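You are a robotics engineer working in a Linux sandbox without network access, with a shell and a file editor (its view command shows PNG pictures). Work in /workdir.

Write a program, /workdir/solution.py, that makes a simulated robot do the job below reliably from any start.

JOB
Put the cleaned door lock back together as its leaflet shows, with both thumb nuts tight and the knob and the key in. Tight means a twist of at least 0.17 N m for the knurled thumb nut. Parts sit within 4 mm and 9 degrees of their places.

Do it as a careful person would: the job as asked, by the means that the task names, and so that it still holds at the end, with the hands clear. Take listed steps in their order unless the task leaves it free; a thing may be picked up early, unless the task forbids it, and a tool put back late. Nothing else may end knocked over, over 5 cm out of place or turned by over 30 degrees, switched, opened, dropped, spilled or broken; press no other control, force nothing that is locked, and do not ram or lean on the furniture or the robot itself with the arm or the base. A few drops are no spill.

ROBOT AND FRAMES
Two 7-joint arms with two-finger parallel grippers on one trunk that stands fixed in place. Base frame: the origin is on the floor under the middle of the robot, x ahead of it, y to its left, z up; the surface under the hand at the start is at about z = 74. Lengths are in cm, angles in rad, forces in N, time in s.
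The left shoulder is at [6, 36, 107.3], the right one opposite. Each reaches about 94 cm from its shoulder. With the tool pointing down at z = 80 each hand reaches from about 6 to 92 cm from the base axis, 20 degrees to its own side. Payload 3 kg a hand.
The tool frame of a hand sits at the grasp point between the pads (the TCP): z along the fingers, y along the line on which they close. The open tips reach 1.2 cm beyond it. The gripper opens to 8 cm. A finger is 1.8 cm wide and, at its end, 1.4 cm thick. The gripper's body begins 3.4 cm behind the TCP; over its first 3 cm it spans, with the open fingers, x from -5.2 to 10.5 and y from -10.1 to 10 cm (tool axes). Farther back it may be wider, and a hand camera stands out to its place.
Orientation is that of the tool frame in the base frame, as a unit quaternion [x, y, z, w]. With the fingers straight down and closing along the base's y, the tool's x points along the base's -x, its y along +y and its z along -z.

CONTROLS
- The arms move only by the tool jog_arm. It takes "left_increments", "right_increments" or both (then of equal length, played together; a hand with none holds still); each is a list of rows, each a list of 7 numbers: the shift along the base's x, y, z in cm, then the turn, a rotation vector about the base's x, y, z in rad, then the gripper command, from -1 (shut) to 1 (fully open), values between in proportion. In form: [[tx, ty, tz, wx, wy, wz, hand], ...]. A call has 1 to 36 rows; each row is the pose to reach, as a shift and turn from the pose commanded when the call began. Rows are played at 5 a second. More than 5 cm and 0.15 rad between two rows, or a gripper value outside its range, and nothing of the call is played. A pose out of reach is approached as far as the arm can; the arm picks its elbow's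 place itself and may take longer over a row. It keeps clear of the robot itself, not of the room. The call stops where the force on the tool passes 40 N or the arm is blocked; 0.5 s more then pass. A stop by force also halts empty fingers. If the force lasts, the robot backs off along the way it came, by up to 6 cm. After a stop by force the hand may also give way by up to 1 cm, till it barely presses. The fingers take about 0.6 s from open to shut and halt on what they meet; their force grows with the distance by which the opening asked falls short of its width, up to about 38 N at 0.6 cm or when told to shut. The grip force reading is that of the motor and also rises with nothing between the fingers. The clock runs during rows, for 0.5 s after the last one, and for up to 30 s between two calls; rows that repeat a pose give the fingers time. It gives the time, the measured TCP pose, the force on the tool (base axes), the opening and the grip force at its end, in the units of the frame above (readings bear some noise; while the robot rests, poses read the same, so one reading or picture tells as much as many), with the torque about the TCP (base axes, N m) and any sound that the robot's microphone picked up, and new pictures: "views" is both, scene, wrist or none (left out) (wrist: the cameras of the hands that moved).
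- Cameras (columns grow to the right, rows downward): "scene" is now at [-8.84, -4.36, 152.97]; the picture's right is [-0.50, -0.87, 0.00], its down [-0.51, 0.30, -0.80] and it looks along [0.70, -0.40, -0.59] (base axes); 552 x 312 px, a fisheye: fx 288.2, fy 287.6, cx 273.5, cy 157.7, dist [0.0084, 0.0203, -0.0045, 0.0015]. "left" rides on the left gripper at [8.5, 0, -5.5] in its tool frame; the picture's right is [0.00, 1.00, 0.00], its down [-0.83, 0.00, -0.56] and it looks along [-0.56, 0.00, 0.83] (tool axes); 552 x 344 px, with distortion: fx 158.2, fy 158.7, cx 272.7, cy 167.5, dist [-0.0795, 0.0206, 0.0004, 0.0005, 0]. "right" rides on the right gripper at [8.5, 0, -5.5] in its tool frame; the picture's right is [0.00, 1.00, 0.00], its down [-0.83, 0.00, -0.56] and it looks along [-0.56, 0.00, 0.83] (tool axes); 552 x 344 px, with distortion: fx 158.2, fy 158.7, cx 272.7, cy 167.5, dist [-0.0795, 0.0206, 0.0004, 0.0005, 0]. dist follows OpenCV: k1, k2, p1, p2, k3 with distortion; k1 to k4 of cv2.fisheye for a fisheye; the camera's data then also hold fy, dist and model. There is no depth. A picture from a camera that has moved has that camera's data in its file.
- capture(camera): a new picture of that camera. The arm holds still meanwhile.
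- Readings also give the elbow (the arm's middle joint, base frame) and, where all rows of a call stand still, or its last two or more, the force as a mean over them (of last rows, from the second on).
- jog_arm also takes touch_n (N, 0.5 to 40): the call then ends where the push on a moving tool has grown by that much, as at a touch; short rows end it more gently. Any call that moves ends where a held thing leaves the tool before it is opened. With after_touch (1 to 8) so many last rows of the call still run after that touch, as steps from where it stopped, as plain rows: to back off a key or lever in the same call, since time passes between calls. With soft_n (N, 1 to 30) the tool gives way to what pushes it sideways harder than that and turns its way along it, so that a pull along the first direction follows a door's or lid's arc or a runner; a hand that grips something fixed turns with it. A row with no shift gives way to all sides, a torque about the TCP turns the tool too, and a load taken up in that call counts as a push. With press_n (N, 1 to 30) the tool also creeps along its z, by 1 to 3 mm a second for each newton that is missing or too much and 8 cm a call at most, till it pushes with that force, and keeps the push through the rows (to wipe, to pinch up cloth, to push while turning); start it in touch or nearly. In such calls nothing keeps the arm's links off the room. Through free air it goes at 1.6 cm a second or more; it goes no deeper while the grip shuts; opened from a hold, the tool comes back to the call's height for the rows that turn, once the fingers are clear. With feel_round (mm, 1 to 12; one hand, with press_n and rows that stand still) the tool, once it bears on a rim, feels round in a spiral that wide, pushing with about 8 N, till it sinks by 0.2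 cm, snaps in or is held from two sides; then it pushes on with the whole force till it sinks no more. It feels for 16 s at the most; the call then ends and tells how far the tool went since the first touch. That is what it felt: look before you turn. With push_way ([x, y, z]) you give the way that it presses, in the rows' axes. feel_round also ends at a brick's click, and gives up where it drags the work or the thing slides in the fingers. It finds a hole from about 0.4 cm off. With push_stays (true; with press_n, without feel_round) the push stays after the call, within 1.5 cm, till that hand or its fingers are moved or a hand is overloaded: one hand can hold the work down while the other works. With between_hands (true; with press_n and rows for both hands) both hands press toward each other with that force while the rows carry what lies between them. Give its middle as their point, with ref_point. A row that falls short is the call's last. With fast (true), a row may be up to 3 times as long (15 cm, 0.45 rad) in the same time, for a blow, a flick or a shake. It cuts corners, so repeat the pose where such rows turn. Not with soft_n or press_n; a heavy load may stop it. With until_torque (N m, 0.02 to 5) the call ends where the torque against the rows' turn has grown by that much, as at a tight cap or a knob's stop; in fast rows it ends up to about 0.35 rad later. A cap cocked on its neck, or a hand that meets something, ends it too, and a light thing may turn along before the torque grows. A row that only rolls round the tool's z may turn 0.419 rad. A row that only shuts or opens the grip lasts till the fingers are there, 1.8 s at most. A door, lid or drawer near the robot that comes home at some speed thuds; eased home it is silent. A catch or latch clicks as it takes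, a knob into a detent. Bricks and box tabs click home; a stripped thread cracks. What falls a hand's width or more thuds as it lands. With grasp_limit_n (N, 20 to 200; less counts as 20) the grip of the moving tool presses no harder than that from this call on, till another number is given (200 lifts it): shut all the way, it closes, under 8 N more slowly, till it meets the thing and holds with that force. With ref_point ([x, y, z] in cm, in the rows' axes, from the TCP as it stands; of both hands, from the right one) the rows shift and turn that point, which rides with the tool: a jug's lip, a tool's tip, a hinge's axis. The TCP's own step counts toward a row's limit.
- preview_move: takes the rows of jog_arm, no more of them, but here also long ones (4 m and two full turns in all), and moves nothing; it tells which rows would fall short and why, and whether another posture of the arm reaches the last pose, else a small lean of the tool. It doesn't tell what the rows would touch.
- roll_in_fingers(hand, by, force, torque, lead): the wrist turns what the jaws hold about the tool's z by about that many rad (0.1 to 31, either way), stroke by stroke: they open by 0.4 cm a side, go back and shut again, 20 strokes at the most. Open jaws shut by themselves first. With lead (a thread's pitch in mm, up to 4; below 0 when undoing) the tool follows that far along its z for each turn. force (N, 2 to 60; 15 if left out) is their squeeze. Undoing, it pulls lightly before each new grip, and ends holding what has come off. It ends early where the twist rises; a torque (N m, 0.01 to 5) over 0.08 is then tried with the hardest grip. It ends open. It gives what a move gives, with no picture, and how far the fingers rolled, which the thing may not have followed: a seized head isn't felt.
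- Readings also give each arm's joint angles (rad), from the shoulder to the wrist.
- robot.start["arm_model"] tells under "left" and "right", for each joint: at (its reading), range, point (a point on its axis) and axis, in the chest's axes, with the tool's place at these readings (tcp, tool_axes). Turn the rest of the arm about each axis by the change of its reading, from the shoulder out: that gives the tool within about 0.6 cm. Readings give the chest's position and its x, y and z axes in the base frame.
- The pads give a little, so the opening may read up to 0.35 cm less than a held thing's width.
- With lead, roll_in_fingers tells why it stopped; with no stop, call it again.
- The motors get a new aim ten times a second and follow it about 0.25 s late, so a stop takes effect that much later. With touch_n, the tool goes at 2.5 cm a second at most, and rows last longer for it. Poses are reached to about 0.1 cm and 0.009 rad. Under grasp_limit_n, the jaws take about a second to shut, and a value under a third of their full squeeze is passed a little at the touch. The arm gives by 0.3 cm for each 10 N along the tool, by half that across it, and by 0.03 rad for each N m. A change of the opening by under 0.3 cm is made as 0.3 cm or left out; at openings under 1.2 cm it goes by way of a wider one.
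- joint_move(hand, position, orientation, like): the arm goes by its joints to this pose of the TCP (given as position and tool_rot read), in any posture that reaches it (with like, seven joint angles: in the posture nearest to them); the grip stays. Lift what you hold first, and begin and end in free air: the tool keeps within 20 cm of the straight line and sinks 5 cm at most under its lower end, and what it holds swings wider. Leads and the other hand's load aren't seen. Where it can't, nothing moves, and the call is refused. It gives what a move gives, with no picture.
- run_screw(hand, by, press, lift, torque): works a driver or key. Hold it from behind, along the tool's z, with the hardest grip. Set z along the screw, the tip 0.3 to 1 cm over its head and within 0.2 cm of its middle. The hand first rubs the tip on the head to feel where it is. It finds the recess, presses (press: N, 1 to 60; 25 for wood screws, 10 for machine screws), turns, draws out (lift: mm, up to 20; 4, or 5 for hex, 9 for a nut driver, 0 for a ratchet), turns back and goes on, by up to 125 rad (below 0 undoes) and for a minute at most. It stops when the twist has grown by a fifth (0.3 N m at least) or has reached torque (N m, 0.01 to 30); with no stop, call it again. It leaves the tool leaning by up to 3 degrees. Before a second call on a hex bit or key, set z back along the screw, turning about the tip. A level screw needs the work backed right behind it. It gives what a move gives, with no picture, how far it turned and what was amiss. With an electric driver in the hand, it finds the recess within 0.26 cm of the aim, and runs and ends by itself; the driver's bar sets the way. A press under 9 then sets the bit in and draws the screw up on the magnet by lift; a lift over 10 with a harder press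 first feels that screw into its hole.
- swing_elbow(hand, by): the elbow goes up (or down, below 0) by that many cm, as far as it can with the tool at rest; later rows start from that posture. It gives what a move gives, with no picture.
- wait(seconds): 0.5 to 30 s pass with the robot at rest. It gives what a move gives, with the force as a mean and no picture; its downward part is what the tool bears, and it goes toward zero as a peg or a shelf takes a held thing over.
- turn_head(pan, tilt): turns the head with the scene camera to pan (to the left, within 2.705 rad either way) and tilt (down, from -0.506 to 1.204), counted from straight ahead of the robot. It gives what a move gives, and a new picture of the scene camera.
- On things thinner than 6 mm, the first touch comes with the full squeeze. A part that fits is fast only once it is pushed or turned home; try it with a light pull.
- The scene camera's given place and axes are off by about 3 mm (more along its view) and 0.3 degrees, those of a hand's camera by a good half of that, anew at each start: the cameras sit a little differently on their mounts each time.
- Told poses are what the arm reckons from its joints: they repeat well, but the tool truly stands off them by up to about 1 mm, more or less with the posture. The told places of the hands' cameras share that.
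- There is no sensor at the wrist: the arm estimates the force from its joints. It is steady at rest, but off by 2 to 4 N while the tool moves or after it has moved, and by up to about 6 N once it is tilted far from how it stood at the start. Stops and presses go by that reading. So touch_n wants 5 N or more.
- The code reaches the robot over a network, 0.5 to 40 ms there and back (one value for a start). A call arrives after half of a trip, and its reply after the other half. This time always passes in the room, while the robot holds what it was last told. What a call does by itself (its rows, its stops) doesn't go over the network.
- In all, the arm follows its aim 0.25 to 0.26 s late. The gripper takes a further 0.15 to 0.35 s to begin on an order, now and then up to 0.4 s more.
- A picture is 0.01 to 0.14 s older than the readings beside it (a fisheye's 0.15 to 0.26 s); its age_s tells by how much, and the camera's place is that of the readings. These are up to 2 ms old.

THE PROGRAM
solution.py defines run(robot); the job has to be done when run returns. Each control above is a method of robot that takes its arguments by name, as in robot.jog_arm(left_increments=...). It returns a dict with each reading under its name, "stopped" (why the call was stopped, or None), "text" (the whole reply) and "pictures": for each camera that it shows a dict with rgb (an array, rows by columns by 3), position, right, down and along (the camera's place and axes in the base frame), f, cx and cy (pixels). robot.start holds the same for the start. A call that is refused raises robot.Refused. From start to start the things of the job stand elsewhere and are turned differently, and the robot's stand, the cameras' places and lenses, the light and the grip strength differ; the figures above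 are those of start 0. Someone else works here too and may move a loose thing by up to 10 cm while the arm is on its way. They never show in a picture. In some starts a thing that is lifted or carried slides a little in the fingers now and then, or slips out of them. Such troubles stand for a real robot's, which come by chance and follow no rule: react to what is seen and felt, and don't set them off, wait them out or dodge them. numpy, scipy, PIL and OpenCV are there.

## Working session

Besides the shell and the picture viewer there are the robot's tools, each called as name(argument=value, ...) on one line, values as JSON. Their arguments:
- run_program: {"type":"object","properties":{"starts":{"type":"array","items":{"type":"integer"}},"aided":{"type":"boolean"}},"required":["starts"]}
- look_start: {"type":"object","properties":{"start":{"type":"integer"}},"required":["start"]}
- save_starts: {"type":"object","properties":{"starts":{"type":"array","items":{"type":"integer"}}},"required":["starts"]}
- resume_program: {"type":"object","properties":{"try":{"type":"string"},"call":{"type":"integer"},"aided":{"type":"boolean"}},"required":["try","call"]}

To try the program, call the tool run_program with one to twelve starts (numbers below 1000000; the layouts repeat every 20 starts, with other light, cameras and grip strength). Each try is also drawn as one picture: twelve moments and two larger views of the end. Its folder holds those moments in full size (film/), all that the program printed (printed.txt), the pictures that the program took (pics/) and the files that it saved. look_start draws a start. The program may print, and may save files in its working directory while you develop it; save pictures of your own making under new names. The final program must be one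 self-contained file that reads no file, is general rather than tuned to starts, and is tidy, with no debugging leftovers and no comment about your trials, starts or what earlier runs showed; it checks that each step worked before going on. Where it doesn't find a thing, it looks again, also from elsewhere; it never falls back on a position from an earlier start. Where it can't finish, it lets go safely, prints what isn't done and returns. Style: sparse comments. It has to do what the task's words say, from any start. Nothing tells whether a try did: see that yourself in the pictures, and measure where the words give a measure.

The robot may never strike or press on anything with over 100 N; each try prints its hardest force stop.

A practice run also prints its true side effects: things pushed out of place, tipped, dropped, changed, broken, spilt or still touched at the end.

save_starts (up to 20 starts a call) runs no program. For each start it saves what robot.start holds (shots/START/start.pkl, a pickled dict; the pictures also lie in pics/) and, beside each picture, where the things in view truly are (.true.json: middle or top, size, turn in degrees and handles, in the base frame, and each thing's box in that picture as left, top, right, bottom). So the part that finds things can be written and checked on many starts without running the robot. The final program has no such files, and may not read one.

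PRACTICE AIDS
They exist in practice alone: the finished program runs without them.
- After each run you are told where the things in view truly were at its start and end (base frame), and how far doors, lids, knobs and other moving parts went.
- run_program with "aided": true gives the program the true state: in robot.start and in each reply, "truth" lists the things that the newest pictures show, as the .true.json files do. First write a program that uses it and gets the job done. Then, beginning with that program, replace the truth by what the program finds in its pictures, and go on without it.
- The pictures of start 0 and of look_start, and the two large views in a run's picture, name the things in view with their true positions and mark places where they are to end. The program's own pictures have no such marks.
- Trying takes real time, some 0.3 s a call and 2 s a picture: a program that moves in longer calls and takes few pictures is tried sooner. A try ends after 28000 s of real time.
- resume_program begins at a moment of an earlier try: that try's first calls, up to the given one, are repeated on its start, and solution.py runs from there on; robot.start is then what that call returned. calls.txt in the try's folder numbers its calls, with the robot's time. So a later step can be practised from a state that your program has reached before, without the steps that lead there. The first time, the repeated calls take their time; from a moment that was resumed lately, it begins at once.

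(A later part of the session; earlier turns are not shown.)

```bash
cd /workdir && ls && wc -l src/*.py && ls dev && ls runs | tail -20
```

```text
dev
pics
runs
shots
solution.py
src
src_015
src_024
src_025
start0
tmp
   291 src/a_geometry.py
    61 src/b_shapes.py
   209 src/c_vision.py
    54 src/c_w_search.py
   195 src/d_arm.py
   143 src/e_parts.py
   248 src/f_scene.py
   189 src/f_t_planner.py
   167 src/g_worker.py
   397 src/h_fitter.py
  1954 total
arms.py
base.py
body.py
build.py
cov.py
crop.py
data.py
held.py
hooks.py
lay.py
lg.sh
lib.py
m_case.py
m_case2.py
m_knob.py
m_parts.py
meas.py
mk_hold.py
mkscenes.py
mon.sh
nutadv.py
ov.py
p_collect.py
p_debug.py
p_hand.py
p_leaf.py
p_tour.py
rec.py
slides.py
stat.py
sub.py
t10.py
t11.py
t12.py
t2.py
t3.py
t4.py
t5.py
t6.py
t7.py
t8.py
t82.py
t82b.py
t88.py
t9.py
t_blur.py
t_cal.py
t_closed.py
t_col.py
t_fit.py
t_flip.py
t_grip.py
t_hold.py
t_ik.py
t_ph.py
t_ph2.py
t_seat.py
t_sharp.py
t_spr.py
t_strain.py
t_ver.py
t_x.py
tab.py
tlie.py
tplan.py
util.py
v1.py
v10.py
v2.py
v3.py
v4.py
v5.py
v6.py
v7.py
v8.py
v9.py
why.py
x_body.py
x_feel.py
x_latch.py
x_nut.py
023_start62
023_start69
024_start63
024_start64
024_start65
024_start66
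024_start67
024_start73
024_start74
024_start76
024_start79
025_start80
025_start81
025_start82
025_start88
025_start89
025_start90
025_start91
025_start92
025_start95
```

```bash
cd /workdir && cat src/h_fitter.py
```

```text
# Doubts about a held part, in the tool's axes.
IN_FINGERS = np.array([0.03, 0.01, 0.003, 0.002, 0.004, 0.002])
ROUND_IN_FINGERS = {COVER: np.array([0.03, 0.01, 0.003, 0.004, 0.004, 0.015]),
                    KEY: np.array([0.03, 0.01, 0.003, 0.01, 0.004, 0.02]),
                    KNOB_STEM: np.array([0.02, 0.02, 0.03, 0.015, 0.01, 0.03])}
SLIDING = np.array([0.03, 0.01, 0.2, 0.003, 0.1, 0.003])
ALONG_TABLE = np.array([0.1, 0.1, 1e-5, 1e-5, 1e-5, 0.01])
PADS = 0.35 * Z

# Where to try a part that doesn't go in: how far ahead and aside of the hand's camera, and how many degrees turned.
TRIES = [(0, 0, 0), (0.1, 0, 0), (-0.1, 0, 0), (0, 0.09, 0), (0, -0.09, 0), (0.2, 0, 0), (-0.2, 0, 0)]
BOLT_TRIES = [(0, 0, 0), (0, 0.1, 0), (0, -0.1, 0), (0.15, 0, 0), (-0.15, 0, 0), (0, 0.2, 0), (0, -0.2, 0)]
FELT_TRIES = [(0, 0, 0), (0, 0, 0), (0, 0, 1.2), (0, 0, -1.2)]
FELT_IN = (COVER, KEY, KNOB)

# The studs' lead in mm, the turn in rad that takes a nut down, and one that shows that it hasn't caught.
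LEAD, THREAD, SPINNING = 1.0, 35, 60


def plumb(tool):
    """The tool's axes, in its own frame, pitched so that z points down."""
    return turn(Y * np.arctan2(-tool[2, 0], -tool[2, 2]))


class Fitter(Worker):
    """Picks the parts up and puts them in. gripped is the held part's pose in the tool frame, in_hand the same as last seen."""

    def __init__(self, robot):
        super().__init__(robot)
        self.planner = Planner(self.scene, self.right, self.left)
        self.gripped = self.lifted = None

    def grip(self, move):
        self.use(move.arm)
        arm, part, grip = move.arm, move.part, move.grip
        self.travel(move.pose @ grip.tool @ frame(-2.2 * Z), move.opening)
        play = ALONG_TABLE / (10 if part.shape is SPRING else 1)
        pose, support = fit(part.shape, move.pose, [arm.look()], play, others=self.scene.blockers(part))
        part.sure = False
        if support < 0.12 or part.apart(pose, move.pose) > 0.5:
            raise Trouble(f"the {part.name} isn't where it was")
        tool = pose @ grip.tool
        arm.settle(tool @ frame(-2.2 * Z), 0.08)
        bias = np.clip((arm.aim - arm.pose)[:3, 3], -0.15, 0.15) * [1, 1, 0]
        way = [shifted(tool @ frame(-back * Z), bias) for back in (1.8, 1.5, 1.2, 0.95, 0.75, 0.55, 0.4, 0.25, 0.12, 0)]
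        arm.follow(way, touch_n=7)
        if np.abs((inv(tool) @ arm.pose)[:3, 3]).max() > 0.35:
            raise Trouble(f"the fingers didn't get down to the {part.name}")
        arm.set_opening(0)
        if not -0.45 < arm.width - grip.width < 0.3 or arm.width < 0.2:
            raise Trouble(f"the grip on the {part.name} failed")
        self.gripped = self.in_hand = frame((inv(arm.pose) @ tool)[:3, 3] * [1, 0, 1]) @ inv(grip.holding)

    def step(self, tool, step, force=7):
        """Goes straight to a pose or to a touch on the way, with the part still in the fingers; tells whether it touched."""
        stop = self.arm.move(tool, step, touch_n=force)
        if self.arm.width < 0.2 or "left the tool" in (stop or ""):
            raise Trouble(f"the {self.held.name} slipped out")
        return bool(stop)

    def lift(self, part):
        self.held, part.rolled = part, 0.0
        sunk = -self.scene.heights(part).gap(apply(part.pose, part.shape.skin), 0.3)
        if self.step(shifted(self.arm.aim, Z * max(1.6, sunk + 0.3)), 0.3, 15):
            raise Trouble(f"the {part.name} is caught")
        self.lifted = self.arm.aim
        self.check_hold()

    def in_fingers(self, view, shape, guess, play=None, reaches=(3, 2, 1.5, 1.5)):
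        """Fits the held part, or a piece of it, in a view; returns its pose in the tool frame and the support for that."""
        tool = view.tool
        play = ROUND_IN_FINGERS.get(shape, IN_FINGERS) if play is None else play
        whole = [] if shape is self.held.shape else [(self.held.shape, tool @ guess)]
        pose, support = fit(shape, tool @ guess, [view], play, tool[:3, :3] @ plumb(tool), whole, reaches, apply(inv(guess), PADS))
        return inv(tool) @ pose, support

    def turned(self, degrees):
        return twisted(self.gripped, np.r_[0, 0, 0, rad(degrees)], PADS)

    def check_hold(self, over_lock=False):
        """Finds the held part in a new picture, which it returns.

        Thin parts are hard to make out against the dark lock, and the spring's coils would pass for a slide.
        """
        part, shape, view = self.held, self.held.shape, self.arm.look()
        if shape is KNOB and not over_lock:
            self.square_up(view)
        yaws = (0, 2, -2, 4, -4) if shape is COVER else (0,)
        self.in_hand, support = max((self.in_fingers(view, shape, self.turned(Z * yaw)) for yaw in yaws), key=SCORE)
        if shape is SPRING:
            return view
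        slides = [shifted(self.gripped, down * plumb(view.tool)[:, 2]) for down in (0, 0.5)]
        slides += [self.turned(Y * pitch) for pitch in (10, -10, 22, -22)]
        slid, better = max((self.in_fingers(view, shape, slide, SLIDING, (6, 4, 3, 2, 1.5, 1.5)) for slide in slides), key=SCORE)
        margin = 0.22 if part.tall and over_lock else 0.12
        if better > max(support, 0.23) + margin and part.apart(slid, self.gripped) > 0.35:
            pivot = np.linalg.norm(twist_between(self.gripped, slid)[3:])
            self.gripped = self.in_hand = slid
            if pivot > rad(16) or shape is NUT:
                raise Trouble(f"the {part.name} has slid in the fingers")
        elif max(support, better) < 0.18:
            raise Trouble(f"the {part.name} is not in the fingers as it was taken")
        return view

    def square_up(self, view):
        """Finds the lean and heading of the held knob's spindle, as its ball may turn in the fingers."""
        guesses = [self.turned((roll, pitch, 0)) @ frame(axes=turn(Z * rad(spin)))
                   for roll in (0, 3, -3, 6, -6, 9, -9) for pitch in (0, 6, -6, 12, -12) for spin in (0, 22, -22, 45)]
        fits = [self.in_fingers(view, KNOB_STEM, guess, reaches=(2.5, 1.5, 1.5)) for guess in guesses]
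        pose, support = max(fits, key=lambda found: found[1] - 0.1 * self.held.apart(found[0], self.gripped))
        if support > max(0.5, fits[0][1] + 0.14):
            self.gripped = pose

    def check_case(self, view):
        """Follows the case in a view past the held part."""
        scene, part = self.scene, self.held
        others = scene.things(part)[1:] + [(part.shape, view.tool @ self.in_hand)]
        lock, support = fit(CASE, scene.lock, [view], ALONG_TABLE / 5, others=others, reaches=(2.5, 1.5, 1.5))
        if support < 0.3 and part.shape is not COVER:
            lock, support = fit(CASE, scene.lock, [view], LEVEL, others=others, reaches=(8, 5, 3, 2, 1.5))
        if support > 0.25:
            scene.move_lock(lock)
        elif part.shape is not COVER:
            self.case_lost = True
            raise Trouble("the case isn't where it was")

    def target(self, part):
        """A part's place, suited to how its neighbours lie."""
        scene = self.scene
        place, follower = scene.place(part), scene.named("follower")
        if part.shape is KNOB:
            return place @ frame(axes=turn(Z * twist_between(place, follower.nearest(follower.pose, place))[5] / 2))
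        return place

    def insert(self, part, in_lock):
        """Sets the held part in at its place in the lock or in its holder."""
        arm, shape = self.arm, part.shape
        depth = 0.35 + (part.entry - part.place[2, 3] if in_lock else HOLDERS.high[2] - part.stand[2, 3])
        seat, leeway = {NUT: (0.37, 0.85), SPRING: (-0.12, 0.42)}.get(shape, (-0.12, 0.9 if part.tall else 0.35))

        def tool_at(height, ahead=0, aside=0, yaw=0, along=0):
            place = self.target(part) if in_lock else part.stand
            tool = place @ frame((along, 0, height), turn(Z * rad(yaw))) @ inv(self.in_hand)
            return shifted(tool, unit(np.cross(tool[:3, 1], -Z)) * ahead + tool[:3, 1] * aside)

        def aim():
            view = self.check_hold(over_lock=True)
            if in_lock:
                self.check_case(view)

        tries = FELT_TRIES if shape in FELT_IN else BOLT_TRIES if shape in (DEAD_BOLT, LATCH) else TRIES
        short = -0.45 * (shape is SPRING)
        for attempt, offset in enumerate(tries):
            if attempt and part.tall:
                self.travel(self.lifted)
                self.check_hold()
            if not attempt or part.tall:
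                self.travel(tool_at(max(depth + 0.7, 3.2), along=short))
                aim()
                self.step(tool_at(depth, along=short), 0.3)
            aim()
            arm.settle(tool_at(depth, *offset, along=short))
            above = arm.aim
            if shape is SPRING:
                # With one end brought against the case's wall, the other is clear of the latch.
                arm.follow([shifted(above, self.scene.lock[:3, 0] * (along - short)) for along in (-0.2, 0, 0.15, 0.28, 0.28, 0.15, 0.07)])
            if self.lower(part, tool_at(seat)[2, 3], leeway - seat):
                return
            if shape is SPRING:
                self.step(shifted(arm.aim, 2.5 * Z), 0.4, 20)
                break
            self.step(shifted(arm.aim, Z * (above - arm.aim)[2, 3]), 0.4, 20)
        raise Trouble(f"the {part.name} doesn't go in")

    def lower(self, part, floor, leeway):
        """Lowers the tool toward a height, feeling for the way past edges; tells whether it came within leeway of it."""
        arm = self.arm
        for _ in range(4):
            self.step(shifted(arm.aim, Z * (floor - arm.aim[2, 3])), 0.09, 9)
            if arm.pose[2, 3] < floor + leeway:
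                if part.shape is COVER:
                    self.rock(floor - 0.2)
                return True
            if part.shape is KNOB and self.turn_in() or part.shape in FELT_IN and self.feel_in():
                continue
            break
        return False

    def feel_in(self):
        """Rubs the held part round on what it bears on; tells whether it sank."""
        arm, level = self.arm, self.arm.pose[2, 3]
        arm.follow([arm.aim] * 2, press_n=8, feel_round=6, push_way=[0, 0, -1])
        arm.commanded = arm.told
        return arm.pose[2, 3] < level - 0.15

    def turn_in(self):
        """If the knob's spindle stands on the follower, turns it to and fro till it sinks; tells whether it did."""
        arm, heights = self.arm, self.scene.heights(self.held)
        start, tip = arm.aim, (arm.pose @ self.in_hand)[:3, 3]
        if not 1.3 < tip[2] < 2.9 or np.linalg.norm((tip - self.scene.place(self.held)[:3, 3])[:2]) > 1:
            return False
        for by in (0, 12, -12, -24, 24, 36, -36, -46, 46, 0):
            tool = twisted(start, np.r_[-0.3 * Z, Z * rad(by)], tip)
            if heights.room(tool, arm.width, 0.1) > 0:
                arm.move(tool)
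                if arm.pose[2, 3] < start[2, 3] - 0.15:
                    return True
        return False

    def rock(self, floor):
        """Presses the cover down and turns it a little each way, so that no corner stays on the rim."""
        arm = self.arm
        pressed, middle = shifted(arm.aim, Z * (floor - arm.aim[2, 3])), self.scene.lock[:3, 3]
        phases = np.linspace(0, 2 * np.pi, 17)
        twists = np.c_[0.12 * np.sin(2 * phases), 0.12 * np.sin(3 * phases), np.outer(rad(1.5) * np.sin(phases), [0, 0, 0, 1])]
        arm.follow([twisted(pressed, twist, middle) for twist in twists])

    def set_down(self, goal):
        tool = goal @ inv(self.in_hand)
        self.travel(shifted(tool, 1.2 * Z))
        self.step(tool, 0.1, 6)

    def let_go(self, part, slack):
        arm = self.arm
        part.pose, self.held = arm.pose @ self.in_hand, None
        arm.set_opening(max(1.5, arm.width + 0.1 + 2 * slack))
        arm.move(arm.aim @ frame(-2.5 * Z), step=0.5, rest=0)

    def tighten(self, nut):
        """Runs the nut between the fingers down its stud till it resists for good, and turns it tight; tells whether it is."""
        self.held, resisted = None, False
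        for _ in range(10):
            stop, rolled = self.arm.roll(by=30, torque=0.25 if nut.rolled < 0.85 * THREAD else 0.15, lead=LEAD)
            nut.rolled += rolled
            if stop and "torque" not in stop or nut.rolled > SPINNING and rolled > 11:
                return False
            if stop and resisted and rolled < 0.4 or nut.rolled > 1.3 * THREAD and rolled < 11:
                return self.bear_down(nut)
            resisted = bool(stop)
        return False

    def bear_down(self, nut, stroke=1.3):
        """Turns the nut on with the fingertips pressed on its top, which twists it harder than the jaws can.

        Tells whether it did so with the nut down on the cover.
        """
        arm = self.arm
        arm.move(shifted(arm.aim, 2.2 * Z), 0.5)
        under = frame(np.r_[arm.pose[:2, 3], nut.place[2, 3]])
        under, _ = fit(NUT, under, [arm.look()], ALONG_TABLE, others=self.scene.blockers(nut))
        back = turn(Z * min(0, arm.limits[6, 1] - 0.2 - stroke - arm.joints[6]))
        top = frame(apply(under, Z * (NUT.high[2] + TIPS)), aligning(arm.aim[:3, 2], -Z) @ arm.aim[:3, :3] @ back)
        arm.set_opening(1.3)
        arm.settle(shifted(top, 0.8 * Z))
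        done = not arm.move(shifted(arm.aim, -1.9 * Z), 0.25) and arm.pose[2, 3] < top[2, 3] + 0.2 and arm.force[2] > 14
        done = done and not arm.move(arm.aim @ frame(axes=turn(Z * stroke)))
        arm.move(shifted(arm.aim, Z * (top[2, 3] + 0.8 - arm.aim[2, 3])), 0.5, rest=0)
        self.in_hand = inv(arm.pose) @ under
        return done

    def verify(self, part):
        """Looks whether the part sits in its place, and how the others do; in doubt, it looks again from other sides."""
        scene, views, taken, amiss = self.scene, [], [], [part]
        shut = part.shape is COVER or scene.named("cover").fitted
        others = [other for other in scene.parts if other.fitted and other is not part and (other.tall or not shut)]
        for _ in range(2):
            views += self.look_round(apply(scene.place(amiss[0]), amiss[0].shape.centre), apply(scene.lock, CASE.corners), taken)
            self.case_lost = not scene.follow_lock(views)
            if not self.case_lost:
                amiss = [one for one in (*others, part) if not scene.check_seat(one, views) and (one.tall or one is part)]
            if not amiss:
                break
        for one in amiss:
            one.fitted = one.fitted and one is part
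        return part not in amiss

    def draw_latch(self, look):
        """Slides the latch out to its place if it lies so far in that the spring has no room behind it."""
        scene, arm, latch = self.scene, self.right, self.scene.named("latch")
        if look:
            self.verify(latch)
        move = (inv(scene.place(latch)) @ latch.pose)[0, 3] > 0.17 and self.planner.fetching(latch, [], True)
        if move and move.goal is None:
            latch.pose = scene.place(latch)
            self.grip(move)
            arm.settle(shifted(arm.aim, (latch.pose - arm.pose @ self.in_hand)[:3, 3] * [1, 1, 0]))
            self.let_go(latch, 0.22)
            self.verify(latch)

    def carry_out(self, move):
        part = move.part
        on_stud = 0 < part.rolled < SPINNING and np.abs((move.pose - self.scene.place(part))[:3, 3] / [0.4, 0.4, 0.9]).max() < 1
        self.grip(move)
        part.astray = move.goal is None
        if not on_stud:
            self.lift(part)
        if move.goal is None:
            if not on_stud:
                self.insert(part, True)
            fast = part.shape is not NUT or self.tighten(part)
            self.let_go(part, 0.22 + 0.6 * (part.entry > 2.3))
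            part.fitted = self.verify(part) and fast
        elif move.goal is part.stand:
            self.insert(part, False)
            self.let_go(part, 0.8)
        else:
            self.set_down(move.goal)
            self.let_go(part, 0.5)

    def put_back(self, part):
        part.pose = self.arm.pose @ self.in_hand
        if part.tall and part.pose[2, 2] > 0.5:
            try:
                self.insert(part, False)
                return self.let_go(part, 0.8)
            except Trouble as trouble:
                print(trouble)
        if self.arm.width > 0.2:
            self.set_down(self.planner.putting_down(part, self.in_hand, self.arm))
            self.let_go(part, 0.6)

    def recover(self):
        """Lays down what the hand still holds, and gets the hand clear."""
        arm, part = self.arm, self.held
        for _ in range(2):
            if self.held is not None:
                arm.set_opening(0)
            if self.held is not None and arm.width > 0.2:
                try:
                    self.put_back(part)
                except Trouble as trouble:
                    print(trouble)
        if self.held is not None:
            pose = arm.pose @ self.in_hand
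            if arm.width > 0.2:
                arm.move(shifted(arm.aim, -Z * (pose[2, 3] + 2)), 0.3, touch_n=6)
            part.pose, part.astray, self.held = shifted(pose, -Z * pose[2, 3]), True, None
        if arm.aim[2, 3] < TALLEST or arm.opening == 0:
            arm.set_opening(max(arm.opening, arm.width + 0.6 * (arm.width > 0.2)))
            arm.move(arm.aim @ frame(-2.5 * Z), step=0.5)

    def advance(self, part):
        """Does the next thing that brings a part nearer to its place."""
        if not self.right.calibrated:
            self.begin()
        if self.case_lost:
            self.survey()
        for other in self.scene.loose:
            if not other.sure and (other.astray or other is part):
                self.find(other)
        if part.astray and part.shape is not NUT and self.scene.sits(part, part.pose):
            part.fitted = True
            return
        if part.shape is SPRING:
            self.draw_latch(look=part.astray)
        move = self.planner.next_move(part)
        if not move.part.sure:
            return self.find(move.part)
        try:
            self.carry_out(move)
        except Trouble:
            self.planner.distrust(move)
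            raise

    def install(self, part):
        for _ in range(14):
            try:
                self.advance(part)
            except (Trouble, ValueError) as trouble:
                print(trouble)
                part.sure = False
                self.recover()
            if part.fitted:
                return
        raise Trouble(f"giving up on the {part.name}")

    def withdraw(self):
        for _ in range(2):
            try:
                return self.park(self.arm)
            except Trouble as trouble:
                print(trouble)


def run(robot):
    fitter = Fitter(robot)
    scene = fitter.scene
    try:
        for _ in range(len(scene.parts) + 2):
            if scene.loose:
                fitter.install(scene.loose[0])
    except Trouble as trouble:
        print(trouble)
    fitter.withdraw()
    print(f"Not done: {', '.join(part.name for part in scene.loose)}." if scene.loose else "The lock is together.")
```

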